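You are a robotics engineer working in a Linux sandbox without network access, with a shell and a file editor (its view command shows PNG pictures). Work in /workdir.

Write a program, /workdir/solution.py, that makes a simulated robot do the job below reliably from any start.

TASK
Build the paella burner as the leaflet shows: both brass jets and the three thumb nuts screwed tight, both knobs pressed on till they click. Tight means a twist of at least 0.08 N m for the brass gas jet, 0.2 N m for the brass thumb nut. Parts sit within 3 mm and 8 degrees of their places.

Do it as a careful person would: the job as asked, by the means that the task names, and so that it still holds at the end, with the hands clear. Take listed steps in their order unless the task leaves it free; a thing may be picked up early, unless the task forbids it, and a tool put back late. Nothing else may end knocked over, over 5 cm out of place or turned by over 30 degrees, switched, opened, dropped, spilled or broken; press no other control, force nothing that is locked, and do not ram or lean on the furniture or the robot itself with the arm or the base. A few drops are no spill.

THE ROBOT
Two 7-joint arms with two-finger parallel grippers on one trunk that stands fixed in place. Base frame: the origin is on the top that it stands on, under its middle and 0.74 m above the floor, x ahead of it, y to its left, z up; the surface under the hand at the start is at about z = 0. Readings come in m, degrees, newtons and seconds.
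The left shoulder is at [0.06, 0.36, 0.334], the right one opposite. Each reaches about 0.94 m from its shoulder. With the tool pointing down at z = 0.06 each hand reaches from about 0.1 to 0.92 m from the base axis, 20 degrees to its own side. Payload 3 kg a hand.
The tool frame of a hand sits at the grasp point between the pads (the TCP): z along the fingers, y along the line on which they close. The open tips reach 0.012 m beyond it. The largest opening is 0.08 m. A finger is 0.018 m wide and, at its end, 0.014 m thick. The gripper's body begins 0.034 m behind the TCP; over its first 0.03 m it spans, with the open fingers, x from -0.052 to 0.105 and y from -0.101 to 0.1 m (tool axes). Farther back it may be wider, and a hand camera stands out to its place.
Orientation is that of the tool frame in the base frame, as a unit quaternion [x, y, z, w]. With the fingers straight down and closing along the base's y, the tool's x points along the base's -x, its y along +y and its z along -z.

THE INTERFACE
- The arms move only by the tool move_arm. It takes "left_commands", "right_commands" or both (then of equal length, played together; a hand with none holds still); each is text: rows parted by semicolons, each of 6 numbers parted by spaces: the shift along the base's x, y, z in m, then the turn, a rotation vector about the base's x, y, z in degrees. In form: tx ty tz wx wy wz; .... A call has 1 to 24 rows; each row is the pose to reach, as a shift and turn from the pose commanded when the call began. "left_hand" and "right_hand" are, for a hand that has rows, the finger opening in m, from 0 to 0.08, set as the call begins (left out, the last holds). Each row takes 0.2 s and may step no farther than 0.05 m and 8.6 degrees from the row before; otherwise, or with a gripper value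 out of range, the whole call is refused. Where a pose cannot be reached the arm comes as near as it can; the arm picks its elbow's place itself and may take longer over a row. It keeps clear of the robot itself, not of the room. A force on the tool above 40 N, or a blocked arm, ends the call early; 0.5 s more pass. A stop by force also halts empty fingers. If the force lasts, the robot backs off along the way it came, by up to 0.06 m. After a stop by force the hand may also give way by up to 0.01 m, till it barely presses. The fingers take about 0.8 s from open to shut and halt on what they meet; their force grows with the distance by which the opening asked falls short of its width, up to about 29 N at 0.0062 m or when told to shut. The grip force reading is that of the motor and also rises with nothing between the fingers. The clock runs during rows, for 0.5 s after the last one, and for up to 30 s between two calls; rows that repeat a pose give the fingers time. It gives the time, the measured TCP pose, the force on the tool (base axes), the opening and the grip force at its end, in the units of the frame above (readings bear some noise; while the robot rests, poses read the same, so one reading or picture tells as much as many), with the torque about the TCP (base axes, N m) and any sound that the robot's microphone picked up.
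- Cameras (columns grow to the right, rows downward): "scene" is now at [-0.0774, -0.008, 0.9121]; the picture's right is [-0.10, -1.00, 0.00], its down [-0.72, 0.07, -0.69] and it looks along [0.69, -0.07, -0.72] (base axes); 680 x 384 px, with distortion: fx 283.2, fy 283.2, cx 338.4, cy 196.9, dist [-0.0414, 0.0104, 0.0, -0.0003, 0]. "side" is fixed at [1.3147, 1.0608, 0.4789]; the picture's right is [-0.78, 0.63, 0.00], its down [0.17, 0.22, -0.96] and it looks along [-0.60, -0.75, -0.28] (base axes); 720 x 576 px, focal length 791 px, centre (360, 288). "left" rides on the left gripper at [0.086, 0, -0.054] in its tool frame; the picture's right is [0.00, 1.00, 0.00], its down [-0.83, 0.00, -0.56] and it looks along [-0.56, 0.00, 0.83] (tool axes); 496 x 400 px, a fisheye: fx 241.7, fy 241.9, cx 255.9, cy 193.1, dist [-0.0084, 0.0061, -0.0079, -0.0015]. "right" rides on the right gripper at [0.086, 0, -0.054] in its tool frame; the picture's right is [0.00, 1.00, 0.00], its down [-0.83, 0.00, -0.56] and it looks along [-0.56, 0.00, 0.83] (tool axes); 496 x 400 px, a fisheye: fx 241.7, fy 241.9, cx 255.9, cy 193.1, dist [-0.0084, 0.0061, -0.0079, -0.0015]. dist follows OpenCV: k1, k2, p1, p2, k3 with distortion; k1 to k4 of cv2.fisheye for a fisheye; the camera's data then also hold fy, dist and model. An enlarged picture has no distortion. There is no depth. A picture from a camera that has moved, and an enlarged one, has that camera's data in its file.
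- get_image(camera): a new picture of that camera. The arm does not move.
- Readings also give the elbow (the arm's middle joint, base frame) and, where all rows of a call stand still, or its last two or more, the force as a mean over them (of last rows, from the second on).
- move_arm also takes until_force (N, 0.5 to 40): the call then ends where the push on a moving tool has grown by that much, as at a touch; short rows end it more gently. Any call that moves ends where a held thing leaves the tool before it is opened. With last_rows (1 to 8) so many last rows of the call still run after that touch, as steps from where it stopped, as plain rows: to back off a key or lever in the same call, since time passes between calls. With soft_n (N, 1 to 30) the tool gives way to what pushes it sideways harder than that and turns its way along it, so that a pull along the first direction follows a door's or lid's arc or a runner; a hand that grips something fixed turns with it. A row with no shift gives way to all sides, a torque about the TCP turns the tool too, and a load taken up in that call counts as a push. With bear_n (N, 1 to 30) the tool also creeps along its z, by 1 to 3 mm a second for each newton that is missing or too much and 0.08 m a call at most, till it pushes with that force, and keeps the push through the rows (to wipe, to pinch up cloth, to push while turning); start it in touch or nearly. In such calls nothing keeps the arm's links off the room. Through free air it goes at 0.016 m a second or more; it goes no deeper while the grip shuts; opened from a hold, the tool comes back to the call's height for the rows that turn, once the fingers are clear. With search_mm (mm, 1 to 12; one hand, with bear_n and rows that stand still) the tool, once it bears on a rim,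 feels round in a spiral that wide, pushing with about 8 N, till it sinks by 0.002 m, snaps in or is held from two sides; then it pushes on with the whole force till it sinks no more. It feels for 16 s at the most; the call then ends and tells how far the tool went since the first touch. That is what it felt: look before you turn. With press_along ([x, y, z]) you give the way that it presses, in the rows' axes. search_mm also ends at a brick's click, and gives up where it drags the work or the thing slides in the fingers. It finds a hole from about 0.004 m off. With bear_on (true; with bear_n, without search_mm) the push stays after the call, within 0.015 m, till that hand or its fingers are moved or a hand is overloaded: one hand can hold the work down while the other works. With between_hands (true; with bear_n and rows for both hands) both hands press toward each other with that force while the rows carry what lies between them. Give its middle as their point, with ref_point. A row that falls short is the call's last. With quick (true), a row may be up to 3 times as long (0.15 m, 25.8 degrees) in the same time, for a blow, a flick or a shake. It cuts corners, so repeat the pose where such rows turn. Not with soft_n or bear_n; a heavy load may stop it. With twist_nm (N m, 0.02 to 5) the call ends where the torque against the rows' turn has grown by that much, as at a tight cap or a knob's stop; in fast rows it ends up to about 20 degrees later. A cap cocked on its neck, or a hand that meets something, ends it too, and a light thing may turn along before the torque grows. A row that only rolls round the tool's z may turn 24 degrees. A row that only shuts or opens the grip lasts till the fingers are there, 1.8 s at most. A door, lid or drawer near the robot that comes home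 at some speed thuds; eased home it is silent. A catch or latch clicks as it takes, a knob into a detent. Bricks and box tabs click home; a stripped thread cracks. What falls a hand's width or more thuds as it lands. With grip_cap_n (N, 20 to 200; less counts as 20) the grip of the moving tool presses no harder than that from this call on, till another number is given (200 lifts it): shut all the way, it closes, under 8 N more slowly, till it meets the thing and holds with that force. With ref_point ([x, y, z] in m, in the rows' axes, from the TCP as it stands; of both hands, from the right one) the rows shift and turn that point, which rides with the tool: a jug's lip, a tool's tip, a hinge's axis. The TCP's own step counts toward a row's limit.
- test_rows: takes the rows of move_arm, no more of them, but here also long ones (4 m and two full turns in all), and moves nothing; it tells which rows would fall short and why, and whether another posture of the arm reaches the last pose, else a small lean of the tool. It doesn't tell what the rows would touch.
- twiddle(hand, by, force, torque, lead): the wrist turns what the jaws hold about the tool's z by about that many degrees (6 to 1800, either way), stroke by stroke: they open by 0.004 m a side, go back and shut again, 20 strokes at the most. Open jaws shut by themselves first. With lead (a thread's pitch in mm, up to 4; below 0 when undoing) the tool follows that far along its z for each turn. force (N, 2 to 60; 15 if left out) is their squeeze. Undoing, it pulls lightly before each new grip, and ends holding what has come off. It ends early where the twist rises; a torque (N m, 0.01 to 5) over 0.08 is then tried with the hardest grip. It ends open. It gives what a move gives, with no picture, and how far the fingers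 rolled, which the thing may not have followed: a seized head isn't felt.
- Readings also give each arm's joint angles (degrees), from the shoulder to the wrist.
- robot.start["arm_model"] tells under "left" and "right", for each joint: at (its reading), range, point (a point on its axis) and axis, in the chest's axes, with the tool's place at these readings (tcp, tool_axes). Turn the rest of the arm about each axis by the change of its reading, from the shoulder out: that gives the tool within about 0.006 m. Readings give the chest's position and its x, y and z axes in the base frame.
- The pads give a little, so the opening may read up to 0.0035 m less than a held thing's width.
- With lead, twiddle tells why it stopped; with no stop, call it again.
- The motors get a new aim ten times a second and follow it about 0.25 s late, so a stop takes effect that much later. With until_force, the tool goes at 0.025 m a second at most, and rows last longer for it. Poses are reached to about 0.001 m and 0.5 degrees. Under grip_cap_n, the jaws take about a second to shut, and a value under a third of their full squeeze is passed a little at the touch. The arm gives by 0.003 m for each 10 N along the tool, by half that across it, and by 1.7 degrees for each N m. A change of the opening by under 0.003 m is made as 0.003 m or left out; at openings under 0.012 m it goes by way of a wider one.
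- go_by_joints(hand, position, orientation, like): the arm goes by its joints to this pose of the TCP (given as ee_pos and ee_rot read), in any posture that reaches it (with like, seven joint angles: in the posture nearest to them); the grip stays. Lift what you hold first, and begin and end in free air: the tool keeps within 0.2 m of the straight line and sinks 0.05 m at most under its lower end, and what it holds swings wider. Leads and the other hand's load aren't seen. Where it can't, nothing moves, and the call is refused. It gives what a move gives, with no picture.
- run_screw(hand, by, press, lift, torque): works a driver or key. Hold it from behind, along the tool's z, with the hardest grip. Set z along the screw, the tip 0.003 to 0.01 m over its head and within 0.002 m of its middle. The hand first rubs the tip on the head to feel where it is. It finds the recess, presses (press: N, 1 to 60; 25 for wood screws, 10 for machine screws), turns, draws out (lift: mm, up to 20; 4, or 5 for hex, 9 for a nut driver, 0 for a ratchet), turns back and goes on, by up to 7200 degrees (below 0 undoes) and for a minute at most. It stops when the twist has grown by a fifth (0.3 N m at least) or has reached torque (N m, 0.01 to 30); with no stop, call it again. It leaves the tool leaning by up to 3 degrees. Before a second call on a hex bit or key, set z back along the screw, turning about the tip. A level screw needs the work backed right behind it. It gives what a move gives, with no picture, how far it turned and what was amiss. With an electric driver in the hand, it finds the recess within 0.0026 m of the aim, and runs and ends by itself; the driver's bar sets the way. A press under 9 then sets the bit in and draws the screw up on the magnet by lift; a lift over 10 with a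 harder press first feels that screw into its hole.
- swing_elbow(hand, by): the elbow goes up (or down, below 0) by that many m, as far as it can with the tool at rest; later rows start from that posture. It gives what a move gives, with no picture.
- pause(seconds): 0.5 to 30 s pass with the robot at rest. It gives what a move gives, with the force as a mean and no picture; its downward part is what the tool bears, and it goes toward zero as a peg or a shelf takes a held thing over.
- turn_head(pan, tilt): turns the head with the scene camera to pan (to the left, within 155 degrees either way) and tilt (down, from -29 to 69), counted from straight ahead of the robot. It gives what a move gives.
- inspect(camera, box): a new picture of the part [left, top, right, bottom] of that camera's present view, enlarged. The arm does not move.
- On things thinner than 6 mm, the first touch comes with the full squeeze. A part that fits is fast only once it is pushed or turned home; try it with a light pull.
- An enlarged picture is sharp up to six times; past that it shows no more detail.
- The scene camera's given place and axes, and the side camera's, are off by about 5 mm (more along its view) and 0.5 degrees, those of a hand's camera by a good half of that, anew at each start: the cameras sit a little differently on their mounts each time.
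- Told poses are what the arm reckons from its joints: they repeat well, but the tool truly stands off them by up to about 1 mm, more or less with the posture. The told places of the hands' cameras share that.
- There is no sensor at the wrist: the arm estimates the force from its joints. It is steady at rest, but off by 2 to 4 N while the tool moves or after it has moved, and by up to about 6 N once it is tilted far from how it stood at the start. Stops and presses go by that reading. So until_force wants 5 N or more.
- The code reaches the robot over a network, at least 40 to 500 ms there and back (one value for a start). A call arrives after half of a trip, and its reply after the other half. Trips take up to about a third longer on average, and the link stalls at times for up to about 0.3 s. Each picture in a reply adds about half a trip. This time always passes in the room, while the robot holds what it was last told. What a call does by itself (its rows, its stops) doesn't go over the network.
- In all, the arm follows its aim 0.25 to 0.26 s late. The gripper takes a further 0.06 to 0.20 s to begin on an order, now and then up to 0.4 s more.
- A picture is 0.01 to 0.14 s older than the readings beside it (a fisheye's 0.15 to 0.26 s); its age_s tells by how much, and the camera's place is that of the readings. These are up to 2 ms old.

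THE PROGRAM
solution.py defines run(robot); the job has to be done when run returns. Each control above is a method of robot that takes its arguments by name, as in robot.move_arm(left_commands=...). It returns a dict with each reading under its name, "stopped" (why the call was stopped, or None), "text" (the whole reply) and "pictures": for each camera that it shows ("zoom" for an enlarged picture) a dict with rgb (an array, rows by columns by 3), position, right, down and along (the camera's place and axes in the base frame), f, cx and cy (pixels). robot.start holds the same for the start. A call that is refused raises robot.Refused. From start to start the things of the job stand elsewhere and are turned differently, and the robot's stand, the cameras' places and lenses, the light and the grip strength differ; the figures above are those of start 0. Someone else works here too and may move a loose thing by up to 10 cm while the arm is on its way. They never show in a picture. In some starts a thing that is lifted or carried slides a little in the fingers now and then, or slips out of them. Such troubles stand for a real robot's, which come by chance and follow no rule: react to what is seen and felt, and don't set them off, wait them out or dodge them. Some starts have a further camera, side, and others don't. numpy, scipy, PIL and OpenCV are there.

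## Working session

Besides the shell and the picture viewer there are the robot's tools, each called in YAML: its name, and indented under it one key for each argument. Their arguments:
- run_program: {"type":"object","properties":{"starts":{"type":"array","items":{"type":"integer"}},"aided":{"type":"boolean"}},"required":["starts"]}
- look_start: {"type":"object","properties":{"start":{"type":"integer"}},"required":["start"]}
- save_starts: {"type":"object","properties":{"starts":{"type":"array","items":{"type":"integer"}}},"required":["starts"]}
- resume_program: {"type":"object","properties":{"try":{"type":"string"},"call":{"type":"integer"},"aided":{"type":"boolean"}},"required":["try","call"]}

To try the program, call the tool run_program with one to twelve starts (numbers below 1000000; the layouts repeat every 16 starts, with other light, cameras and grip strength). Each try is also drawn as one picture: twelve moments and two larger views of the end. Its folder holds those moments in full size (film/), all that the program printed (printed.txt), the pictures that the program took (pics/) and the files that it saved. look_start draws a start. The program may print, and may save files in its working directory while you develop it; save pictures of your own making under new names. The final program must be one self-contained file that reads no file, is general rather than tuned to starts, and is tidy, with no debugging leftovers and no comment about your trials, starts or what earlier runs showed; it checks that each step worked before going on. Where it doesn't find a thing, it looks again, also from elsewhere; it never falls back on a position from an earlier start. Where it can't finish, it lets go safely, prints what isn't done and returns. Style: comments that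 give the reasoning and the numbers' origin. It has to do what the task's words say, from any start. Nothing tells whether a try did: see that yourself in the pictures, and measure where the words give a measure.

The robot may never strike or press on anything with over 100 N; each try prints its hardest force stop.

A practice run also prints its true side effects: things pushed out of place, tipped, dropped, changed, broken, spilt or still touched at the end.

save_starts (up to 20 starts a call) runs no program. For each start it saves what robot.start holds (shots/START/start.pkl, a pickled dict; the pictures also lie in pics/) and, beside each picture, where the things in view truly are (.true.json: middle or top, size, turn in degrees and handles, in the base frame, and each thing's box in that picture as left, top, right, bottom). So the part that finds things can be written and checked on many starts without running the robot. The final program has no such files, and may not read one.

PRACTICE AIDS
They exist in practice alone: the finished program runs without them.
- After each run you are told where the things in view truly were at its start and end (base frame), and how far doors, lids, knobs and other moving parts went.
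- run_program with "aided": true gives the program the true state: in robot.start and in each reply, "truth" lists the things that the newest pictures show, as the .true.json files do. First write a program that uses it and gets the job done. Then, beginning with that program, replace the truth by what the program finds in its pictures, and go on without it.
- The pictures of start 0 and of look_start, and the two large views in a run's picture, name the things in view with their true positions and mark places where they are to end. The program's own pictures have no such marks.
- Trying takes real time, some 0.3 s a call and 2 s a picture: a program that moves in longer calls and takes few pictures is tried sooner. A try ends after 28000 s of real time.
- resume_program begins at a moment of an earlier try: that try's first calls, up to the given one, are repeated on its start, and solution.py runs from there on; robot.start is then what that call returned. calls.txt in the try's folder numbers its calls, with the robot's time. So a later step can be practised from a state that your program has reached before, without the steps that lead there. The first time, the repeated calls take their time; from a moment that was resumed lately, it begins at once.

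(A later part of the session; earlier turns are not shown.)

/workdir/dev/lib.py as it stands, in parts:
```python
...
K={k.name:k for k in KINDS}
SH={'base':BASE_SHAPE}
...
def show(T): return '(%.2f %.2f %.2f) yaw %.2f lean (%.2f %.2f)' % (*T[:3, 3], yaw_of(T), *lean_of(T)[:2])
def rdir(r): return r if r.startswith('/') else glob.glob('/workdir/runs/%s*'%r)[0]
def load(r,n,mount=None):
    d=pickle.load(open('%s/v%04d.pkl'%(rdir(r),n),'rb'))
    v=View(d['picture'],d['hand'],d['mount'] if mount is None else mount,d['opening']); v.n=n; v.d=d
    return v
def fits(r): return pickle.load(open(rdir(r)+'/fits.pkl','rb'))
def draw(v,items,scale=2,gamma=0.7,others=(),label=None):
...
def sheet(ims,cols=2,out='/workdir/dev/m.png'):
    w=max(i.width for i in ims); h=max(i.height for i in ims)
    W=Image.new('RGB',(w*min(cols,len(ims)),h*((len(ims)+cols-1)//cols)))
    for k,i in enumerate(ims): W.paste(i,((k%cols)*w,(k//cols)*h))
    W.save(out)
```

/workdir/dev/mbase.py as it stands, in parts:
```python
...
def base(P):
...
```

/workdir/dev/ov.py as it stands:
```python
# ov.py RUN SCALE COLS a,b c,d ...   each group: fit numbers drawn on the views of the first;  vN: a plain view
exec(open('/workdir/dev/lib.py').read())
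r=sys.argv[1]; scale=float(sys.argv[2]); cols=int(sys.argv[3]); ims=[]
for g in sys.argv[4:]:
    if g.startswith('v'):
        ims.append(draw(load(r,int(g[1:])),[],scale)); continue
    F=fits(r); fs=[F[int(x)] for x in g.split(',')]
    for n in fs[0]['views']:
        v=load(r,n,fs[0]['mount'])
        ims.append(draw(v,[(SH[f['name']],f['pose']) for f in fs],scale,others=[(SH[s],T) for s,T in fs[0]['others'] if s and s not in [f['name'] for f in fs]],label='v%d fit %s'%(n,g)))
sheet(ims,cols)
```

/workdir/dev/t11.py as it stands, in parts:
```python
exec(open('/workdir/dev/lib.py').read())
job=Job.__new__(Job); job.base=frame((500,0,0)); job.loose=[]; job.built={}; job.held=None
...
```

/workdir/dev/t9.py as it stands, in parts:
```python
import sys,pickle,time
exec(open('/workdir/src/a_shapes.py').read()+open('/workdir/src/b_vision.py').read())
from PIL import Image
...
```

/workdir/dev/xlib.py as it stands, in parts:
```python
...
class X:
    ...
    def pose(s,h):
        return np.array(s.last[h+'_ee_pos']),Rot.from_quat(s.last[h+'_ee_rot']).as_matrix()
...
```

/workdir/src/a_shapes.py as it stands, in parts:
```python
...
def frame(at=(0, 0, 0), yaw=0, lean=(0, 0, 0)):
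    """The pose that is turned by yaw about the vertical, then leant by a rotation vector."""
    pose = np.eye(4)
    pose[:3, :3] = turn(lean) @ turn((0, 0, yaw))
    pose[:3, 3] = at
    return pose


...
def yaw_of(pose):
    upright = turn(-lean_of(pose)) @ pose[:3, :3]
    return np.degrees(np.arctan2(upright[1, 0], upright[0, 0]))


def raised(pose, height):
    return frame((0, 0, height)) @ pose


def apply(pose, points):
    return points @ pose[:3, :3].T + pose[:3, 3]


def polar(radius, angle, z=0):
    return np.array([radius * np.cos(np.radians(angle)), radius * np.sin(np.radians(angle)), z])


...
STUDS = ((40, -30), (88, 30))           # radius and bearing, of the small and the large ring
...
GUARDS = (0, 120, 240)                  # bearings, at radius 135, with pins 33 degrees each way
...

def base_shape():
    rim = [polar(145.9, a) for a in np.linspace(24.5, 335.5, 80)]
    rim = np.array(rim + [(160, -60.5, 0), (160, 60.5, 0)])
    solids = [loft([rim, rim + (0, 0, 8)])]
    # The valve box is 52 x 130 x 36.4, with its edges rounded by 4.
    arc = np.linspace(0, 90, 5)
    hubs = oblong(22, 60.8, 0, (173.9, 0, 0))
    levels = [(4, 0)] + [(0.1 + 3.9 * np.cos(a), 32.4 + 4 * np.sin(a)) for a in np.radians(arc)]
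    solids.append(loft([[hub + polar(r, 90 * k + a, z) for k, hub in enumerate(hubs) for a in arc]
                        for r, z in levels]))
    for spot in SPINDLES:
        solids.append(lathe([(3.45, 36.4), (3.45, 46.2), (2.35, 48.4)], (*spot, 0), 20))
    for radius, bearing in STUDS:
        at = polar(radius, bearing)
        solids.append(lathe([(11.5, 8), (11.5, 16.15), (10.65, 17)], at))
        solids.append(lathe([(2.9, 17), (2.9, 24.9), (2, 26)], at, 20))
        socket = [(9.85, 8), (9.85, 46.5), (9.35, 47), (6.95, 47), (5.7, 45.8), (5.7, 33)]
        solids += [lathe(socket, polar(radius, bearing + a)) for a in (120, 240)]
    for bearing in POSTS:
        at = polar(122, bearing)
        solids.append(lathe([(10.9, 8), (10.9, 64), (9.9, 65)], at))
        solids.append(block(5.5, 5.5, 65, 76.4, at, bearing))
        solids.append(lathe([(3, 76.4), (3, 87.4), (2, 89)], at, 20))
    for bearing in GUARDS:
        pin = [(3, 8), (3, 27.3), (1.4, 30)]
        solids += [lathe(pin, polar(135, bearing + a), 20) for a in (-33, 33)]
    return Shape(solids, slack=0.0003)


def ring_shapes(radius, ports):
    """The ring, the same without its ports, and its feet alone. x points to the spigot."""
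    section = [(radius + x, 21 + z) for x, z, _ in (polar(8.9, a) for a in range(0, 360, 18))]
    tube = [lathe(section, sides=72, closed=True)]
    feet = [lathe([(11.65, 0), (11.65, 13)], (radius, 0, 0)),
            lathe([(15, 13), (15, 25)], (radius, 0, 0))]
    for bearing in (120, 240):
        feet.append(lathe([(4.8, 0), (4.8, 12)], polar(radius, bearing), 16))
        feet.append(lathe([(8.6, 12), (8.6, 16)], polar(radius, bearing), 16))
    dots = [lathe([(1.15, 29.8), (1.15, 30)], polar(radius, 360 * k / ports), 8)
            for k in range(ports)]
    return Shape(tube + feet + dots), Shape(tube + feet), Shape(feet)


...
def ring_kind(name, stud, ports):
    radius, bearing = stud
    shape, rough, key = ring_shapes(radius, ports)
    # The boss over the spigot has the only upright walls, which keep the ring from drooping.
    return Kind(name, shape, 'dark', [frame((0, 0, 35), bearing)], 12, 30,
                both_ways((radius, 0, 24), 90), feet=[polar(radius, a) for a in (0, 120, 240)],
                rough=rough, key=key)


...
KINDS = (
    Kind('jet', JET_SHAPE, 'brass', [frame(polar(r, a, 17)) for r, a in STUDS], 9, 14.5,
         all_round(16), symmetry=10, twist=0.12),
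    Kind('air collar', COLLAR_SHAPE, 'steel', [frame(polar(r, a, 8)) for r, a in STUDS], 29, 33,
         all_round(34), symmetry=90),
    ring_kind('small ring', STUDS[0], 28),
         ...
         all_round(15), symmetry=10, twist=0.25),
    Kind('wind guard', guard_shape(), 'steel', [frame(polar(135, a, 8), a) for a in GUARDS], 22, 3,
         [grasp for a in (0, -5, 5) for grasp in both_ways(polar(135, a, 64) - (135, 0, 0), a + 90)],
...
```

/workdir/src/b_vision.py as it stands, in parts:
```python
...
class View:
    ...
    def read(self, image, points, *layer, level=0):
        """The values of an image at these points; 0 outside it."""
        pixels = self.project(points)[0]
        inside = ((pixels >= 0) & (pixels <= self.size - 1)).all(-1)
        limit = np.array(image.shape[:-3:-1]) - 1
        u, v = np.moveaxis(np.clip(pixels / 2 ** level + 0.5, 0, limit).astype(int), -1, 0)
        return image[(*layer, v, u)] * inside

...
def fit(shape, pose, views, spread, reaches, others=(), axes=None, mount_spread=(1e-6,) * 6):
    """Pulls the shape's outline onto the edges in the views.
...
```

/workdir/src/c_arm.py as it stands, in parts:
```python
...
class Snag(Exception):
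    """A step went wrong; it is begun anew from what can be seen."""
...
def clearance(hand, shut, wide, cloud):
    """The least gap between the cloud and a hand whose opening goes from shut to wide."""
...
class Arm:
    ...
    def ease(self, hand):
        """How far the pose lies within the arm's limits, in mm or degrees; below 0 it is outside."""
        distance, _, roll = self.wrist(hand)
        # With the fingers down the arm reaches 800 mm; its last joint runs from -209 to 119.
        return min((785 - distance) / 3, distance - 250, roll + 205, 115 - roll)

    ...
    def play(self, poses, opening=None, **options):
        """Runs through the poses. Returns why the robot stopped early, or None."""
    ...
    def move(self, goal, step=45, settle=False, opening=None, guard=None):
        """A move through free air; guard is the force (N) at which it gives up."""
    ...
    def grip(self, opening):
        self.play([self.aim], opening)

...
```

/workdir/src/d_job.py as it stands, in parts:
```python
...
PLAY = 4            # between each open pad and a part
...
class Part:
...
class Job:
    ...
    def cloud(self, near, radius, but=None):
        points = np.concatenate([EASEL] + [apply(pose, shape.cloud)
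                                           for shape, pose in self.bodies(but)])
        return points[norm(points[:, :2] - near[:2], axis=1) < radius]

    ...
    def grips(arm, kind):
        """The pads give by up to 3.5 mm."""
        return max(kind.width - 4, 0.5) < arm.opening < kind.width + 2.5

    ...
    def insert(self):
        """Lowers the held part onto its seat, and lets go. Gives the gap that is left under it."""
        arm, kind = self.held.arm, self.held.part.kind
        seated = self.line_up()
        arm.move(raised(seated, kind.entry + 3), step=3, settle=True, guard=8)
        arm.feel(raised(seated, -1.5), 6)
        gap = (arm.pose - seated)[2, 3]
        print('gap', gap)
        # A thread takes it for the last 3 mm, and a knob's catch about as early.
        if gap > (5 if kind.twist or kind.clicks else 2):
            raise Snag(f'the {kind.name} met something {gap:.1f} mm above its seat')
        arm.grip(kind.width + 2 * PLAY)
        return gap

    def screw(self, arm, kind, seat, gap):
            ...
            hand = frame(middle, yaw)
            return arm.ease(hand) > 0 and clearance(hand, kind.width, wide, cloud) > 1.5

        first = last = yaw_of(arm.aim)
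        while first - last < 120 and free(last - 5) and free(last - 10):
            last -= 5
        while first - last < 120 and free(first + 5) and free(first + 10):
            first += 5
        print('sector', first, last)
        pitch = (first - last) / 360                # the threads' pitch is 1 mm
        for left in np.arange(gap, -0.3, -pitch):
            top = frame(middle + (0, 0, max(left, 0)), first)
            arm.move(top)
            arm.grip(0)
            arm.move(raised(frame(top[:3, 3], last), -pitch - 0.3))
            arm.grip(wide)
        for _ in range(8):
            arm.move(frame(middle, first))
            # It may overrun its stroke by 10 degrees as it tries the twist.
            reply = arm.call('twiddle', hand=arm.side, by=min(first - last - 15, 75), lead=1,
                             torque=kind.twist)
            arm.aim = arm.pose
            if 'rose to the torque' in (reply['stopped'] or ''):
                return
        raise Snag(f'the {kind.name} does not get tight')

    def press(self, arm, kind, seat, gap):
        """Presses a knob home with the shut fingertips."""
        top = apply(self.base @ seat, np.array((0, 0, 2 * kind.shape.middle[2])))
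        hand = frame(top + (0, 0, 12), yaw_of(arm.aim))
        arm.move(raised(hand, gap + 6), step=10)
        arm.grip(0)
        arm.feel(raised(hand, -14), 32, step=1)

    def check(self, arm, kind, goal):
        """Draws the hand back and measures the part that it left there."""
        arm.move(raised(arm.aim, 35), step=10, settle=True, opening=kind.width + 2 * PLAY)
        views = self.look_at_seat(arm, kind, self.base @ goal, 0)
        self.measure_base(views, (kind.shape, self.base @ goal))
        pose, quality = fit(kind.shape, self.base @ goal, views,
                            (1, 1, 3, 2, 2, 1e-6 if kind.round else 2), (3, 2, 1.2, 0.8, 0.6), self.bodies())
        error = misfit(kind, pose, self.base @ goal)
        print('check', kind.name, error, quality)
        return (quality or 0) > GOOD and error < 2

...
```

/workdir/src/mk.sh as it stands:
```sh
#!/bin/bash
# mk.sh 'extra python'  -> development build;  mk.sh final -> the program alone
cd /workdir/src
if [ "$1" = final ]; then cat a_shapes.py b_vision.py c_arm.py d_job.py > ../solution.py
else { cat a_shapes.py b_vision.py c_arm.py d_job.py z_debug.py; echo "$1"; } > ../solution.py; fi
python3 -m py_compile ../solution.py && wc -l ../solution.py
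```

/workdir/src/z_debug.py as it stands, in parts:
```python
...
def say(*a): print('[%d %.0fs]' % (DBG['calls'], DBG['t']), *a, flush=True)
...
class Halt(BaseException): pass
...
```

```bash
cd /workdir/dev; python3 ov.py 013_start1 1 3 v241 v248 v255; cd /workdir/src; cat > /workdir/dev/x1.py <<'EOF'
RESUME='/workdir/runs/012_start1/c0220.pkl'
def build(job):
    arm=job.arms[0]; kind=KINDS[0]
    mid=apply(job.base@kind.seats[1], kind.grasps[0][:3,3])
    arm.move(frame(mid+(0,0,30),145),opening=22.5); arm.move(frame(mid,145),step=4,guard=10)
    for tw,shut in [(0.14,0),(0.18,0),(0.18,1),(0.22,1),(0.26,1),(0.3,1),(0.35,1)]:
        res=[]
        arm.grip(22.5); arm.move(frame(mid,148)); arm.move(frame(mid,143))
        for k in range(5):
            if shut: arm.grip(22.5); arm.grip(0)
            y=yaw_of(arm.aim)
            r=arm.play([frame(mid,y-3*k) for k in range(1,6)],twist_nm=tw)
            res.append('%.0f%s'%(y-yaw_of(arm.pose),'S' if r else ''))
        say('RES twist',tw,'shut',shut,res)
    arm.grip(22.5)
    raise Halt()
Job.build=build
EOF
./mk.sh "$(cat /workdir/dev/x1.py)"
```

```text
1257 ../solution.py
```

resume_program:
  try: "012_start1"
  call: 220

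```text
start 1: the program ran to its end; ended at 705 s after 109 calls; force stops 0; side effects: none; picture: runs/014_start1/film.png
truly, at the start (base frame, m): paella burner base middle [0.525, -0.075, 0.045], turned 90.0 degrees; air collar middle [0.657, -0.36, 0.022], turned 90.0 degrees; small burner ring middle [0.506, -0.386, 0.019], turned -30.0 degrees; air collar middle [0.657, -0.295, 0.022], turned 90.0 degrees; large burner ring middle [0.506, -0.384, 0.019], turned 30.0 degrees; iron pan rest middle [0.599, 0.178, 0.022], turned 90.0 degrees; wind guard middle [0.541, 0.199, 0.039], turned 90.0 degrees; iron pan rest middle [0.599, 0.3, 0.022], turned 90.0 degrees; wind guard middle [0.486, 0.199, 0.039], turned 90.0 degrees; iron pan rest middle [0.659, 0.178, 0.022], turned 90.0 degrees; wind guard middle [0.431, 0.199, 0.039], turned 90.0 degrees; brass gas jet middle [0.657, -0.475, 0.014], turned 90.0 degrees; red gas knob middle [0.659, 0.267, 0.015], turned 90.0 degrees; brass gas jet middle [0.657, -0.42, 0.014], turned 90.0 degrees; red gas knob middle [0.659, 0.329, 0.015], turned 90.0 degrees; brass thumb nut middle [0.545, 0.329, 0.012], turned 90.0 degrees
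truly, at the end (base frame, m): paella burner base middle [0.525, -0.075, 0.045], turned 90.0 degrees; air collar middle [0.657, -0.36, 0.022], turned 90.0 degrees; small burner ring middle [0.506, -0.386, 0.019], turned -30.0 degrees; air collar middle [0.657, -0.295, 0.022], turned 90.0 degrees; large burner ring middle [0.506, -0.383, 0.019], turned 30.0 degrees; iron pan rest middle [0.599, 0.178, 0.022], turned 90.0 degrees; wind guard middle [0.541, 0.199, 0.039], turned 90.0 degrees; iron pan rest middle [0.599, 0.3, 0.022], turned 90.0 degrees; wind guard middle [0.486, 0.199, 0.039], turned 90.0 degrees; iron pan rest middle [0.659, 0.178, 0.022], turned 90.0 degrees; wind guard middle [0.431, 0.199, 0.039], turned 90.0 degrees; brass gas jet middle [0.532, -0.095, 0.027], turned 90.0 degrees; red gas knob middle [0.659, 0.267, 0.015], turned 90.0 degrees; brass gas jet middle [0.574, -0.031, 0.027], turned -150.0 degrees; red gas knob middle [0.659, 0.329, 0.015], turned 90.0 degrees; brass thumb nut middle [0.545, 0.329, 0.012], turned 90.0 degrees
 the commanded pose is now the measured one']
[253 588s] move_arm right {'twist_nm': 0.18} (574.90 -32.10 33.60) yaw 137.44 lean (-0.30 -0.13) w 13.9 F [-4.2, 0.1, 0.8] T [0.22, -0.57, 0.02] ['stopped in row 2 (right hand): the torque grew by the amount asked; the commanded pose is now the measured one']
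[256 592s] move_arm right {'twist_nm': 0.18} (574.60 -31.90 33.50) yaw 132.71 lean (-0.05 -0.10) w 14.0 F [-2.0, -2.9, 3.2] T [0.49, -0.41, 0.07] ['stopped in row 3 (right hand): the torque grew by the amount asked; the commanded pose is now the measured one']
[256 592s] RES twist 0.18 shut 1 ['2S', '1S', '1S', '2S', '5S']
[262 600s] move_arm right {'twist_nm': 0.22} (574.70 -31.70 33.20) yaw 141.46 lean (-0.04 -0.11) w 13.7 F [-3.3, -2.3, 0.1] T [0.52, -0.43, 0.09] ['stopped in row 2 (right hand): the torque grew by the amount asked; the commanded pose is now the measured one']
[271 615s] move_arm right {'twist_nm': 0.22} (574.60 -31.90 32.90) yaw 103.65 lean (0.00 0.00) w 13.9 F [-1.2, -1.3, 1.2] T [0.31, -0.19, 0.13] ['stopped in row 3 (right hand): the torque grew by the amount asked; the commanded pose is now the measured one']
[274 620s] RES twist 0.22 shut 1 ['2S', '14', '15', '8S', '14']
[283 632s] move_arm right {'twist_nm': 0.26} (574.70 -31.70 33.10) yaw 121.49 lean (-0.04 0.16) w 14.2 F [-3.9, -1.3, 1.2] T [0.37, -0.44, 0.02] ['stopped in row 3 (right hand): the torque grew by the amount asked; the commanded pose is now the measured one']
[289 640s] move_arm right {'twist_nm': 0.26} (574.60 -31.90 33.20) yaw 99.49 lean (0.00 0.00) w 13.7 F [-4.1, -3.0, 2.7] T [0.5, -0.56, 0.01] ['stopped in row 3 (right hand): the torque grew by the amount asked; the commanded pose is now the measured one']
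[292 645s] RES twist 0.26 shut 1 ['14', '7S', '15', '7S', '14']
[298 654s] move_arm right {'twist_nm': 0.3} (574.80 -31.60 33.10) yaw 131.48 lean (-0.15 -0.06) w 14.0 F [-2.4, -2.8, -1.2] T [0.4, -0.32, 0.09] ['stopped in row 5 (right hand): the torque grew by the amount asked; the commanded pose is now the measured one']
[310 674s] RES twist 0.3 shut 1 ['12S', '15', '15', '14', '15']
[316 683s] move_arm right {'twist_nm': 0.35} (574.60 -31.70 33.30) yaw 129.18 lean (0.05 0.10) w 14.0 F [-2.6, -1.2, 0.0] T [0.32, -0.2, 0.17] ['stopped in row 5 (right hand): the torque grew by the amount asked; the commanded pose is now the measured one']
[328 704s] RES twist 0.35 shut 1 ['14S', '15', '15', '15', '15']
[329 705s] halted
[329 705s] real time 192 cpu 1 views 0
```

```bash
cd /workdir/runs; grep RES 014*/printed.txt
```

```text
[230 556s] RES twist 0.14 shut 0 ['14', '15', '15', '11S', '3S']
[238 569s] RES twist 0.18 shut 0 ['15', '15', '15', '5S', '15']
[256 592s] RES twist 0.18 shut 1 ['2S', '1S', '1S', '2S', '5S']
[274 620s] RES twist 0.22 shut 1 ['2S', '14', '15', '8S', '14']
[292 645s] RES twist 0.26 shut 1 ['14', '7S', '15', '7S', '14']
[310 674s] RES twist 0.3 shut 1 ['12S', '15', '15', '14', '15']
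[328 704s] RES twist 0.35 shut 1 ['14S', '15', '15', '15', '15']
```

View /workdir/dev/m.png

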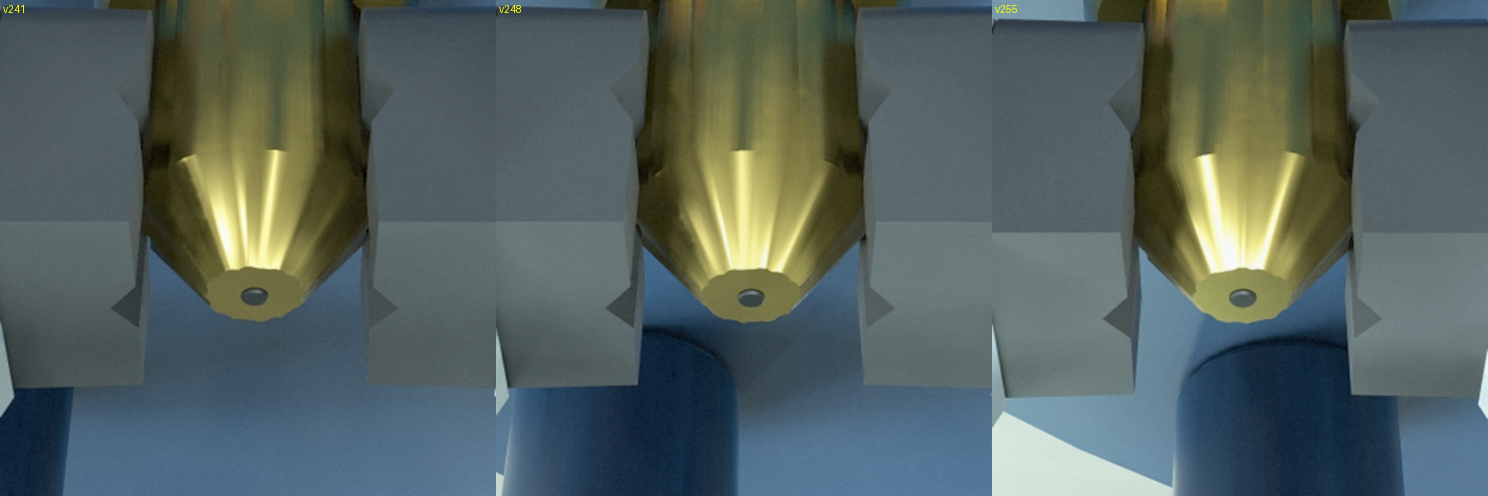

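```bash
cd /workdir/dev; cat > t12.py <<'EOF'
exec(open('/workdir/dev/lib.py').read())
src=open('/workdir/src/a_shapes.py').read()
body=src[src.index('def base_shape'):src.index('def ring_shapes')]
F=fits('012_start1'); F1=fits('011_start1')
for top,rim in ((10,'[rim, rim + (0, 0, 8)]'),(9.5,'[rim, rim + (0, 0, 8)]'),(10,'[rim, rim + (0, 0, 8), rim * 0.986 + (0, 0, 10)]'),(10,'[rim, rim + (0, 0, 8.8), rim * 0.992 + (0, 0, 10)]'),(10,'[rim, rim + (0, 0, 7), rim * 0.994 + (0, 0, 9.1), rim * 0.98 + (0, 0, 10)]'),(10,'[rim, rim + (0, 0, 8), rim * 0.996 + (0, 0, 9.4), rim * 0.986 + (0, 0, 10)]')):
    b=body.replace(', 8), (',', %g), ('%top).replace('[rim, rim + (0, 0, 8)]',rim)
    exec(b); S=base_shape(); out=[]
    for r,f in [('012_start1',F[i]) for i in (2,3,17,18,30,31)]+[('011_start1',f) for f in F1 if f['who'].startswith('calib')]:
        vs=[load(r,n,f['mount'].copy()) for n in f['views']]
        p,q=fit(S,f['pose'],vs,(3,3,1,.1,.1,1),(1.5,1,.7),[(SH[s],T) for s,T in f['others'] if s])
        out.append('%.3f z%.2f'%(q,p[2,3]))
    print(top,rim,'\n',out)
EOF
python3 t12.py; python3 - <<'EOF'
exec(open('/workdir/dev/lib.py').read())
F=fits('011_start1'); f=[f for f in F if f['who'].startswith('calib')][0]
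ims=[]
for n in f['views'][1::2]:
    v=load('011_start1',n,f['mount']); ims.append(draw(v,[],1.6))
sheet(ims)
EOF
```

```text
10 [rim, rim + (0, 0, 8)] 
 ['0.808 z0.18', '0.828 z0.25', '0.822 z0.22', '0.816 z0.22', '0.751 z0.06', '0.769 z0.08', '0.822 z0.03', '0.828 z0.04']
9.5 [rim, rim + (0, 0, 8)] 
 ['0.799 z0.18', '0.837 z0.26', '0.775 z0.15', '0.804 z0.19', '0.740 z0.09', '0.734 z0.10', '0.807 z0.04', '0.822 z0.04']
10 [rim, rim + (0, 0, 8), rim * 0.986 + (0, 0, 10)] 
 ['0.838 z0.18', '0.843 z0.25', '0.850 z0.10', '0.837 z0.21', '0.777 z0.11', '0.822 z0.11', '0.816 z0.07', '0.819 z0.07']
10 [rim, rim + (0, 0, 8.8), rim * 0.992 + (0, 0, 10)] 
 ['0.841 z0.18', '0.848 z0.24', '0.836 z-0.00', '0.827 z0.19', '0.742 z-0.02', '0.804 z0.03', '0.785 z-0.33', '0.799 z-0.36']
10 [rim, rim + (0, 0, 7), rim * 0.994 + (0, 0, 9.1), rim * 0.98 + (0, 0, 10)] 
 ['0.820 z0.18', '0.834 z0.25', '0.841 z0.14', '0.817 z0.23', '0.783 z0.12', '0.804 z0.11', '0.798 z0.14', '0.799 z0.06']
10 [rim, rim + (0, 0, 8), rim * 0.996 + (0, 0, 9.4), rim * 0.986 + (0, 0, 10)] 
 ['0.834 z0.17', '0.843 z0.24', '0.836 z0.06', '0.844 z0.18', '0.772 z0.03', '0.797 z0.07', '0.820 z-0.08', '0.827 z-0.11']
```

View /workdir/dev/m.png

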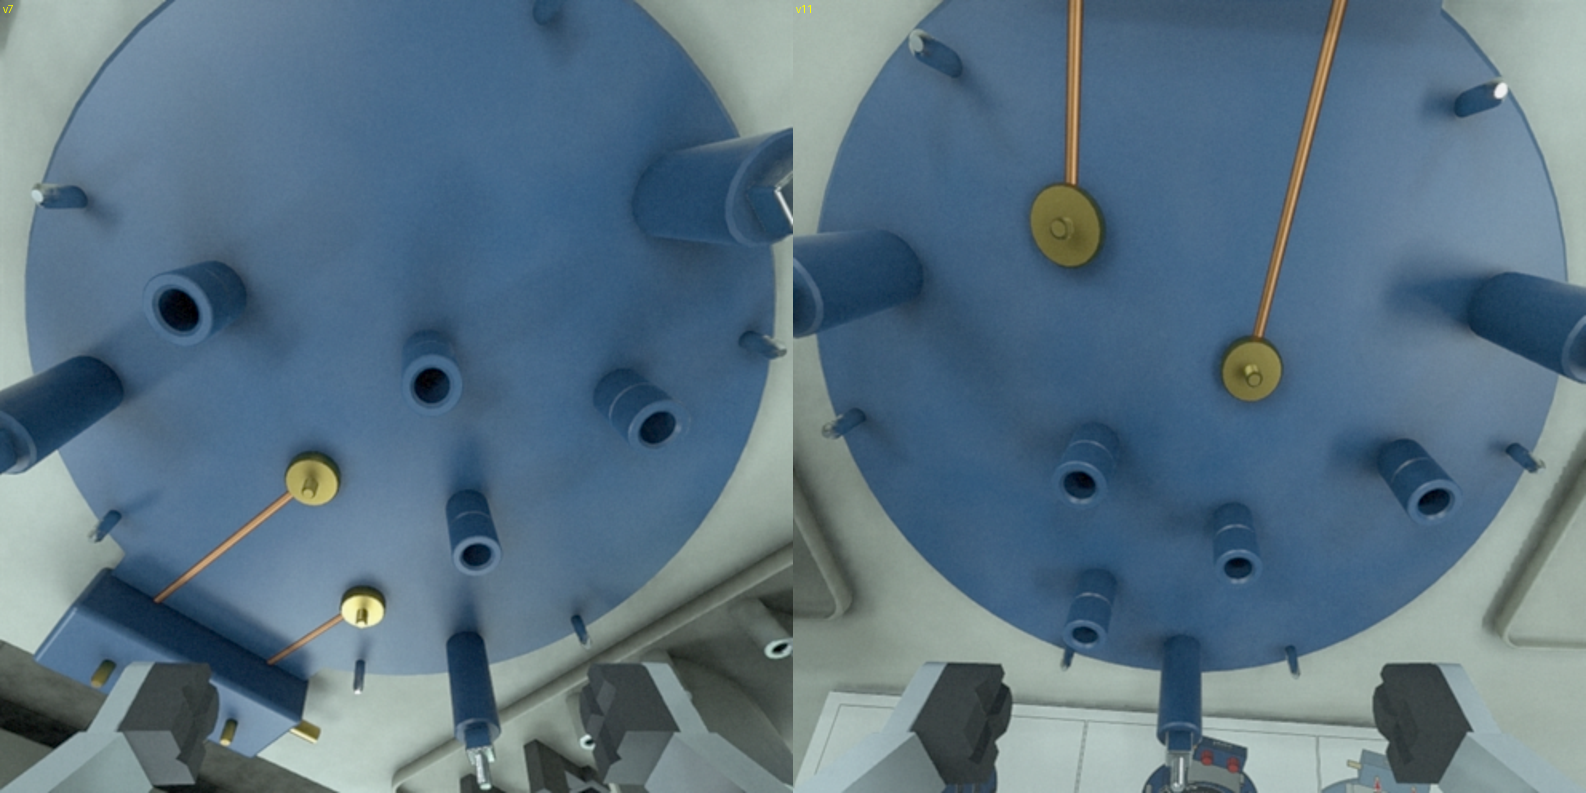

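```bash
cd /workdir/src; python3 - <<'EOF'
s=open('a_shapes.py').read()
i,j=s.index('def base_shape'),s.index('def ring_shapes')
b=s[i:j].replace(', 8), (',', 10), (').replace('[rim, rim + (0, 0, 8)]','[rim, rim + (0, 0, 8), 0.986 * rim + (0, 0, 10)]')
s=s[:i]+b+s[j:]
s=s.replace("[frame(polar(r, a, 8)) for r, a in STUDS], 29, 33","[frame(polar(r, a, 10)) for r, a in STUDS], 27, 33")
s=s.replace("[frame(polar(135, a, 8), a) for a in GUARDS], 22, 3","[frame(polar(135, a, 10), a) for a in GUARDS], 20, 3")
open('a_shapes.py','w').write(s)

s=open('d_job.py').read()
old=s[s.index("        print('sector', first, last)"):s.index("    def press(")]
new='''        print('sector', first, last)
        lead = (first - last) / 360                 # a stroke's way down a thread of 1 mm pitch
        for height in np.arange(gap, -3, -lead):
            start = frame(middle + (0, 0, max(height, 0)), first)
            arm.move(start)
            arm.grip(0)
            if not self.grips(arm, kind):
                raise Snag(f'the {kind.name} has come off its thread')
            # The wrist's estimate drifts by itself, so only two stops in a row count.
            if height < -0.2 and all(self.resists(arm, kind) for _ in range(2)):
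                return
            arm.move(frame(start[:3, 3] - (0, 0, lead + 0.3), last))
            arm.grip(wide)
        raise Snag(f'the {kind.name} does not get tight')

    @staticmethod
    def resists(arm, kind):
        """Whether the twist rises to the part's own within a few degrees, from a fresh grip."""
        arm.grip(kind.width + 2 * PLAY)
        arm.grip(0)
        rows = [arm.aim @ frame(yaw=-angle) for angle in (3, 6, 9)]
        return 'torque' in (arm.play(rows, twist_nm=kind.twist) or '')

'''
s=s.replace(old,new)
s=s.replace('''        arm.move(raised(arm.aim, 35), step=10, settle=True, opening=kind.width + 2 * PLAY)
''','''        arm.grip(kind.width + 2 * PLAY)
        arm.move(raised(arm.aim, 35), step=10, settle=True)
''')
open('d_job.py','w').write(s)
EOF
./mk.sh "DBG['all']=1; RESUME='/workdir/runs/012_start1/c0220.pkl'"
```

```text
1247 ../solution.py
```

resume_program:
  try: "012_start1"
  call: 220

```text
start 1: the program ran to its end; ended at 623 s after 44 calls; force stops 0; side effects: none; picture: runs/015_start1/film.png
truly, at the start (base frame, m): paella burner base middle [0.525, -0.075, 0.045], turned 90.0 degrees; air collar middle [0.657, -0.36, 0.022], turned 90.0 degrees; small burner ring middle [0.506, -0.386, 0.019], turned -30.0 degrees; air collar middle [0.657, -0.295, 0.022], turned 90.0 degrees; large burner ring middle [0.506, -0.384, 0.019], turned 30.0 degrees; iron pan rest middle [0.599, 0.178, 0.022], turned 90.0 degrees; wind guard middle [0.541, 0.199, 0.039], turned 90.0 degrees; iron pan rest middle [0.599, 0.3, 0.022], turned 90.0 degrees; wind guard middle [0.486, 0.199, 0.039], turned 90.0 degrees; iron pan rest middle [0.659, 0.178, 0.022], turned 90.0 degrees; wind guard middle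 [0.431, 0.199, 0.039], turned 90.0 degrees; brass gas jet middle [0.657, -0.475, 0.014], turned 90.0 degrees; red gas knob middle [0.659, 0.267, 0.015], turned 90.0 degrees; brass gas jet middle [0.657, -0.42, 0.014], turned 90.0 degrees; red gas knob middle [0.659, 0.329, 0.015], turned 90.0 degrees; brass thumb nut middle [0.545, 0.329, 0.012], turned 90.0 degrees
truly, at the end (base frame, m): paella burner base middle [0.525, -0.075, 0.045], turned 90.0 degrees; air collar middle [0.532, -0.095, 0.028], turned -179.0 degrees; small burner ring middle [0.506, -0.386, 0.019], turned -30.0 degrees; air collar middle [0.574, -0.031, 0.028], turned 180.0 degrees; large burner ring middle [0.506, -0.383, 0.019], turned 30.0 degrees; iron pan rest middle [0.599, 0.178, 0.022], turned 90.0 degrees; wind guard middle [0.541, 0.199, 0.039], turned 90.0 degrees; iron pan rest middle [0.599, 0.3, 0.022], turned 90.0 degrees; wind guard middle [0.486, 0.199, 0.039], turned 90.0 degrees; iron pan rest middle [0.659, 0.178, 0.022], turned 90.0 degrees; wind guard middle [0.431, 0.199, 0.039], turned 90.0 degrees; brass gas jet middle [0.533, -0.095, 0.027], turned 90.0 degrees; red gas knob middle [0.659, 0.267, 0.015], turned 90.0 degrees; brass gas jet middle [0.574, -0.031, 0.027], turned -150.0 degrees; red gas knob middle [0.659, 0.329, 0.015], turned 90.0 degrees; brass thumb nut middle [0.545, 0.329, 0.012], turned 90.0 degrees
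252 601s] == checkpoint insert
[253 602s] move_arm right {} (657.00 -295.60 152.30) yaw -30.38 lean (-0.03 -0.11) w 32.2 F [-0.8, 0.0, -0.3] T [0.23, -0.18, 0.05] []
[254 605s] move_arm right {} (575.80 -32.40 151.70) yaw 59.59 lean (0.11 -0.20) w 32.2 F [-1.2, -0.9, 0.1] T [0.39, -0.41, 0.01] []
[255 610s] move_arm right {'until_force': 12} (575.50 -32.30 81.00) yaw 59.49 lean (0.11 -0.20) w 32.2 F [-1.6, -1.7, 2.6] T [0.33, -0.3, 0.17] []
[257 610s]   fit#20 measure_held/line_up air collar [256, 257] (0.36 -0.11 -33.59) yaw 29.84 lean (0.15 0.11) q 0.97
[257 610s]   fit#21 measure_base/line_up base [256, 257] (498.24 -74.86 0.07) yaw -0.53 lean (0.04 0.02) q 0.8
[258 613s] move_arm right {'until_force': 8} (574.50 -31.70 73.40) yaw 59.49 lean (0.11 -0.20) w 32.2 F [-1.2, -1.5, 1.9] T [0.25, -0.21, 0.12] []
[259 618s] move_arm right {'until_force': 6} (575.00 -31.60 43.40) yaw 59.49 lean (0.11 -0.20) w 32.2 F [-2.7, -2.5, 4.7] T [0.36, -0.34, 0.15] []
gap -0.2681583531094205
[260 619s] move_arm right {'right_hand': 0.041} (574.60 -32.00 42.30) yaw 59.49 lean (0.11 -0.20) w 41.2 F [-2.0, -2.4, 2.6] T [0.38, -0.32, 0.14] []
[261 620s] move_arm right {'right_hand': 0.041} (574.60 -31.90 42.40) yaw 59.49 lean (0.11 -0.20) w 41.2 F [-2.2, -2.3, 2.9] T [0.37, -0.34, 0.14] []
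[262 622s] move_arm right {} (574.50 -32.10 77.10) yaw 59.49 lean (0.11 -0.20) w 41.2 F [-2.4, -0.1, 0.6] T [0.36, -0.37, -0.08] []
[264 622s]   fit#22 measure_base/check base [263, 264] (498.33 -74.57 0.00) yaw -0.52 lean (0.05 0.02) q 0.84
[264 622s]   fit#23 check/install air collar [263, 264] (575.36 -31.34 10.07) yaw 89.48 lean (0.16 -0.05) q 0.95
check air collar 0.4224599826656838 0.9465277777777777
[264 622s] == checkpoint small ring
Traceback (most recent call last):
  File "solution.py", line 1241, in run
    try: _run(robot)
         ~~~~^^^^^^^
  File "solution.py", line 1153, in run
    job.build()
    ~~~~~~~~~^^
  File "solution.py", line 1147, in build
    self.install(kind)
    ~~~~~~~~~~~~^^^^^^
  File "solution.py", line 1217, in g
    r = f(self, *a, **k)
  File "solution.py", line 1132, in install
    self.set_down() if self.held else self.fetch(kind)
                                      ~~~~~~~~~~^^^^^^
  File "solution.py", line 1124, in fetch
    plan = self.plan(kind)
  File "solution.py", line 939, in plan
    raise Snag(f'no hand can get a {kind.name} to its place')
<run_path>.Snag: no hand can get a small ring to its place
[264 622s] real time 92 cpu 4 views 12
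```

```bash
cd /workdir/dev; cat >> lib.py <<'EOF'
class FakeArm(Arm):
    def __init__(self, side, a):
        self.side=side; self.sign = 1 if side == 'left' else -1
        self.shoulder = np.array([60, 360 * self.sign]); self.aim,self.mount,self.told_mount,self.lens=a; self.pose=self.aim
def job_at(r,n):
    s=pickle.load(open('%s/c%04d.pkl'%(rdir(r),n),'rb'))
    job=Job.__new__(Job); job.arms=[FakeArm(x,a) for x,a in zip(('right','left'),s['arms'])]
    job.base = s['base']; job.spots = s['spots']; job.hints = s['hints']; job.held=None
    job.loose = [Part(K[n], T) for n, T in s['loose']]; job.built = {(K[n], i): Part(K[n], T) for (n, i), T in s['built'].items()}
    return job
EOF
cat > t13.py <<'EOF'
exec(open('/workdir/dev/lib.py').read())
job=job_at('015',264)
for p in job.loose: print(p.kind.name,show(p.pose))
kind=K['small ring']; part=[p for p in job.loose if p.kind is kind][0]; arm=job.arms[0]
for g in kind.grasps:
    for h in (part.pose@g, job.base@kind.seats[0]@g):
        cl=job.cloud(h[:3,3],200,part)
        print(show(h),arm.ease(h),clearance(h,30,38,cl))
        d=[clearance(h,30,38,c[None]) for c in cl]; print(apply(inv(h),cl[np.argmin(d)]),cl[np.argmin(d)])
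EOF
python3 t13.py
```

```text
large ring (503.95 -384.50 3.80) yaw 29.44 lean (0.17 -0.27)
small ring (504.03 -384.53 3.32) yaw -30.56 lean (0.03 -0.06)
wind guard (526.76 199.12 4.06) yaw 179.57 lean (-0.07 -0.10)
wind guard (416.42 200.00 4.87) yaw 179.59 lean (-0.10 0.08)
wind guard (471.70 199.39 4.49) yaw 179.63 lean (-0.11 -0.14)
pan rest (599.96 328.91 3.88) yaw -90.33 lean (0.05 0.00)
pan rest (659.30 206.31 3.81) yaw -90.29 lean (0.02 -0.02)
pan rest (599.04 206.68 3.92) yaw -90.26 lean (0.03 -0.01)
knob (659.96 328.65 3.91) yaw -0.25 lean (-0.01 -0.04)
knob (659.62 266.56 3.60) yaw -0.25 lean (0.01 -0.02)
thumb nut (488.45 329.90 4.14) yaw -0.25 lean (0.02 0.01)
thumb nut (545.52 329.19 3.79) yaw -0.25 lean (0.00 0.01)
thumb nut (430.37 330.52 3.98) yaw -0.25 lean (0.02 0.01)
(538.45 -404.87 27.35) yaw 59.44 lean (0.03 -0.06) 101.55728204821543 2.585245849896573
[ 10.39 -46.04   6.42] [ 583.37 -419.34   33.8 ]
(532.81 -94.94 58.97) yaw 59.48 lean (0.05 0.02) 80.99528209707746 0.0
[ -4.13 -15.4  -12.  ] [ 543.97 -106.3    46.96]
(538.45 -404.87 27.35) yaw -120.56 lean (0.03 -0.06) -0.18665845105442713 2.585245849896573
[-10.39  46.04   6.42] [ 583.37 -419.34   33.8 ]
(532.81 -94.94 58.97) yaw -120.52 lean (0.05 0.02) -5.222799286437407 0.0
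[  4.13  15.4  -12.  ] [ 543.97 -106.3    46.96]
```

```bash
cd /workdir/src; sed -i 's/both_ways((radius, 0, 24), 90)/both_ways((radius, 0, 26.5), 90)/' a_shapes.py; ./mk.sh "DBG['all']=1; RESUME='/workdir/runs/015_start1/c0264.pkl'"
```

```text
1247 ../solution.py
```

resume_program:
  try: "015_start1"
  call: 264

```text
start 1: the program ran to its end; ended at 658 s after 17 calls; force stops 0; side effects: pb inner is still touched; picture: runs/016_start1/film.png
truly, at the start (base frame, m): paella burner base middle [0.525, -0.075, 0.045], turned 90.0 degrees; air collar middle [0.657, -0.36, 0.022], turned 90.0 degrees; small burner ring middle [0.506, -0.386, 0.019], turned -30.0 degrees; air collar middle [0.657, -0.295, 0.022], turned 90.0 degrees; large burner ring middle [0.506, -0.384, 0.019], turned 30.0 degrees; iron pan rest middle [0.599, 0.178, 0.022], turned 90.0 degrees; wind guard middle [0.541, 0.199, 0.039], turned 90.0 degrees; iron pan rest middle [0.599, 0.3, 0.022], turned 90.0 degrees; wind guard middle [0.486, 0.199, 0.039], turned 90.0 degrees; iron pan rest middle [0.659, 0.178, 0.022], turned 90.0 degrees; wind guard middle [0.431, 0.199, 0.039], turned 90.0 degrees; brass gas jet middle [0.657, -0.475, 0.014], turned 90.0 degrees; red gas knob middle [0.659, 0.267, 0.015], turned 90.0 degrees; brass gas jet middle [0.657, -0.42, 0.014], turned 90.0 degrees; red gas knob middle [0.659, 0.329, 0.015], turned 90.0 degrees; brass thumb nut middle [0.545, 0.329, 0.012], turned 90.0 degrees
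truly, at the end (base frame, m): paella burner base middle [0.525, -0.075, 0.045], turned 90.0 degrees; air collar middle [0.532, -0.096, 0.029], turned 180.0 degrees; small burner ring middle [0.5, -0.077, 0.059], turned -32.0 degrees; air collar middle [0.574, -0.031, 0.028], turned 180.0 degrees; large burner ring middle [0.506, -0.383, 0.019], turned 30.0 degrees; iron pan rest middle [0.599, 0.178, 0.022], turned 90.0 degrees; wind guard middle [0.541, 0.199, 0.039], turned 90.0 degrees; iron pan rest middle [0.599, 0.3, 0.022], turned 90.0 degrees; wind guard middle [0.486, 0.199, 0.039], turned 90.0 degrees; iron pan rest middle [0.659, 0.178, 0.022], turned 90.0 degrees; wind guard middle [0.431, 0.199, 0.039], turned 90.0 degrees; brass gas jet middle [0.533, -0.095, 0.027], turned 90.0 degrees; red gas knob middle [0.659, 0.267, 0.015], turned 90.0 degrees; brass gas jet middle [0.574, -0.031, 0.027], turned -150.0 degrees; red gas knob middle [0.659, 0.329, 0.015], turned 90.0 degrees; brass thumb nut middle [0.545, 0.329, 0.012], turned 90.0 degrees
 yaw 59.49 lean (-0.04 -0.16) w 38.2 F [-1.4, -1.0, -0.1] T [0.42, -0.28, 0.15] []
[272 640s] move_arm right {'until_force': 10} (538.20 -405.60 30.90) yaw 59.49 lean (-0.14 -0.21) w 38.2 F [-2.0, 0.9, 0.3] T [0.18, -0.39, 0.2] []
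[273 642s] move_arm right {'right_hand': 0.0} (538.20 -405.60 30.90) yaw 59.49 lean (-0.14 -0.21) w 29.3 F [-2.4, 1.0, 0.9] T [0.23, -0.34, 0.23] []
[274 643s] move_arm right {} (538.20 -405.50 45.80) yaw 59.49 lean (-0.18 -0.37) w 29.3 F [-0.3, -1.6, -0.9] T [0.34, -0.29, -0.06] []
[274 643s] picked w 29.3 (0.19 40.05 -26.62) yaw -90.11 lean (0.11 -0.10) q [-7.0, 22.6, 1.2, 140.1, -2.0, 17.0, -63.4] grip 31.8
[274 643s] == checkpoint insert
[275 645s] move_arm right {} (537.40 -405.80 145.00) yaw 59.49 lean (-0.14 -0.21) w 29.3 F [-2.0, -1.1, 0.9] T [0.14, -0.31, 0.05] []
[276 648s] move_arm right {} (532.90 -95.70 145.00) yaw 59.49 lean (0.04 0.16) w 29.3 F [-4.4, -0.7, -0.3] T [0.23, -0.77, 0.05] []
[277 652s] move_arm right {'until_force': 12} (533.20 -94.70 83.70) yaw 59.49 lean (0.04 0.16) w 29.3 F [-1.5, -1.3, -0.9] T [0.25, -0.37, 0.09] []
[279 652s]   fit#9 measure_held/line_up small ring [278, 279] (-1.06 39.64 -27.13) yaw -87.21 lean (-0.24 1.78) q 0.65
[279 652s]   fit#10 measure_base/line_up base [278, 279] (498.94 -74.83 0.02) yaw -0.57 lean (0.01 -0.01) q 0.81
[280 656s] move_arm right {'until_force': 8} (532.00 -96.30 76.80) yaw 56.87 lean (1.56 -0.72) w 29.3 F [-3.6, 0.0, -0.5] T [0.24, -0.58, 0.17] []
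[281 658s] move_arm right {'until_force': 6} (531.90 -96.60 70.20) yaw 56.87 lean (1.56 -0.72) w 29.3 F [-2.5, -1.3, -0.8] T [0.37, -0.39, 0.12] ["stopped in row 7 (right hand): the force on the tool changed by as much as was asked; the commanded pose now lies on the row's line, as far along as the tool got"]
gap 8.192671745441189
Traceback (most recent call last):
  File "solution.py", line 1241, in run
    try: _run(robot)
         ~~~~^^^^^^^
  File "solution.py", line 1153, in run
    job.build()
    ~~~~~~~~~^^
  File "solution.py", line 1147, in build
    self.install(kind)
    ~~~~~~~~~~~~^^^^^^
  File "solution.py", line 1217, in g
    r = f(self, *a, **k)
  File "solution.py", line 1134, in install
    gap = self.insert()
  File "solution.py", line 1217, in g
    r = f(self, *a, **k)
  File "solution.py", line 1049, in insert
    raise Snag(f'the {kind.name} met something {gap:.1f} mm above its seat')
<run_path>.Snag: the small ring met something 8.2 mm above its seat
[281 658s] real time 34 cpu 1 views 4
```

```bash
cd /workdir/runs/016*; grep -v 'detect' printed.txt | cut -c1-220 | sed 's/move_arm //' | head -70
```

```text
[264 0s] == checkpoint small ring
[265 625s] right {} (574.50 -31.80 129.60) yaw 59.49 lean (0.11 -0.20) w 41.2 F [-0.9, -2.2, 2.1] T [0.44, -0.36, 0.02] []
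[266 628s] right {'right_hand': 0.08} (506.70 -386.10 190.20) yaw -3.32 lean (-0.11 0.23) w 79.9 F [-3.2, 0.4, 1.0] T [0.14, -0.5, 0.01] []
[267 628s] pick small ring right seat 0 merit 3.8 (538.44 -405.40 30.44) yaw 59.45 lean (0.09 -0.28) -> (532.81 -94.94 61.47) yaw 59.48 lean (0.05 0.02)
[268 631s] right {'right_hand': 0.038} (538.80 -404.70 130.30) yaw 59.59 lean (-0.08 -0.31) w 38.2 F [-2.1, -0.3, -0.1] T [0.16, -0.36, 0.16] []
[269 635s] right {'until_force': 12} (538.20 -404.60 65.40) yaw 59.49 lean (-0.09 -0.31) w 38.2 F [-2.9, -0.7, 2.8] T [0.26, -0.4, 0.31] []
[270 635s]   fit#5 measure_loose/pick small ring [270] (503.57 -384.75 3.88) yaw -30.58 lean (0.12 -0.17) q 0.92
[270 635s]   fit#7 measure_loose/pick small ring [267, 270] (503.64 -385.02 4.10) yaw -30.62 lean (-0.00 -0.17) q 0.88
[271 637s] right {'until_force': 12} (537.80 -405.50 55.60) yaw 59.49 lean (-0.04 -0.16) w 38.2 F [-1.4, -1.0, -0.1] T [0.42, -0.28, 0.15] []
[272 640s] right {'until_force': 10} (538.20 -405.60 30.90) yaw 59.49 lean (-0.14 -0.21) w 38.2 F [-2.0, 0.9, 0.3] T [0.18, -0.39, 0.2] []
[273 642s] right {'right_hand': 0.0} (538.20 -405.60 30.90) yaw 59.49 lean (-0.14 -0.21) w 29.3 F [-2.4, 1.0, 0.9] T [0.23, -0.34, 0.23] []
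[274 643s] right {} (538.20 -405.50 45.80) yaw 59.49 lean (-0.18 -0.37) w 29.3 F [-0.3, -1.6, -0.9] T [0.34, -0.29, -0.06] []
[274 643s] picked w 29.3 (0.19 40.05 -26.62) yaw -90.11 lean (0.11 -0.10) q [-7.0, 22.6, 1.2, 140.1, -2.0, 17.0, -63.4] grip 31.8
[274 643s] == checkpoint insert
[275 645s] right {} (537.40 -405.80 145.00) yaw 59.49 lean (-0.14 -0.21) w 29.3 F [-2.0, -1.1, 0.9] T [0.14, -0.31, 0.05] []
[276 648s] right {} (532.90 -95.70 145.00) yaw 59.49 lean (0.04 0.16) w 29.3 F [-4.4, -0.7, -0.3] T [0.23, -0.77, 0.05] []
[277 652s] right {'until_force': 12} (533.20 -94.70 83.70) yaw 59.49 lean (0.04 0.16) w 29.3 F [-1.5, -1.3, -0.9] T [0.25, -0.37, 0.09] []
[279 652s]   fit#9 measure_held/line_up small ring [278, 279] (-1.06 39.64 -27.13) yaw -87.21 lean (-0.24 1.78) q 0.65
[279 652s]   fit#10 measure_base/line_up base [278, 279] (498.94 -74.83 0.02) yaw -0.57 lean (0.01 -0.01) q 0.81
[280 656s] right {'until_force': 8} (532.00 -96.30 76.80) yaw 56.87 lean (1.56 -0.72) w 29.3 F [-3.6, 0.0, -0.5] T [0.24, -0.58, 0.17] []
[281 658s] right {'until_force': 6} (531.90 -96.60 70.20) yaw 56.87 lean (1.56 -0.72) w 29.3 F [-2.5, -1.3, -0.8] T [0.37, -0.39, 0.12] ["stopped in row 7 (right hand): the force on the tool changed by as much a
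gap 8.192671745441189
Traceback (most recent call last):
  File "solution.py", line 1241, in run
    try: _run(robot)
         ~~~~^^^^^^^
  File "solution.py", line 1153, in run
    job.build()
    ~~~~~~~~~^^
  File "solution.py", line 1147, in build
    self.install(kind)
    ~~~~~~~~~~~~^^^^^^
  File "solution.py", line 1217, in g
    r = f(self, *a, **k)
  File "solution.py", line 1134, in install
    gap = self.insert()
  File "solution.py", line 1217, in g
    r = f(self, *a, **k)
  File "solution.py", line 1049, in insert
    raise Snag(f'the {kind.name} met something {gap:.1f} mm above its seat')
<run_path>.Snag: the small ring met something 8.2 mm above its seat
[281 658s] real time 34 cpu 1 views 4
```

```bash
cd /workdir/dev; python3 ov.py 016 1.4 2 9,10 v278 v279
```

```text
(no output)
```

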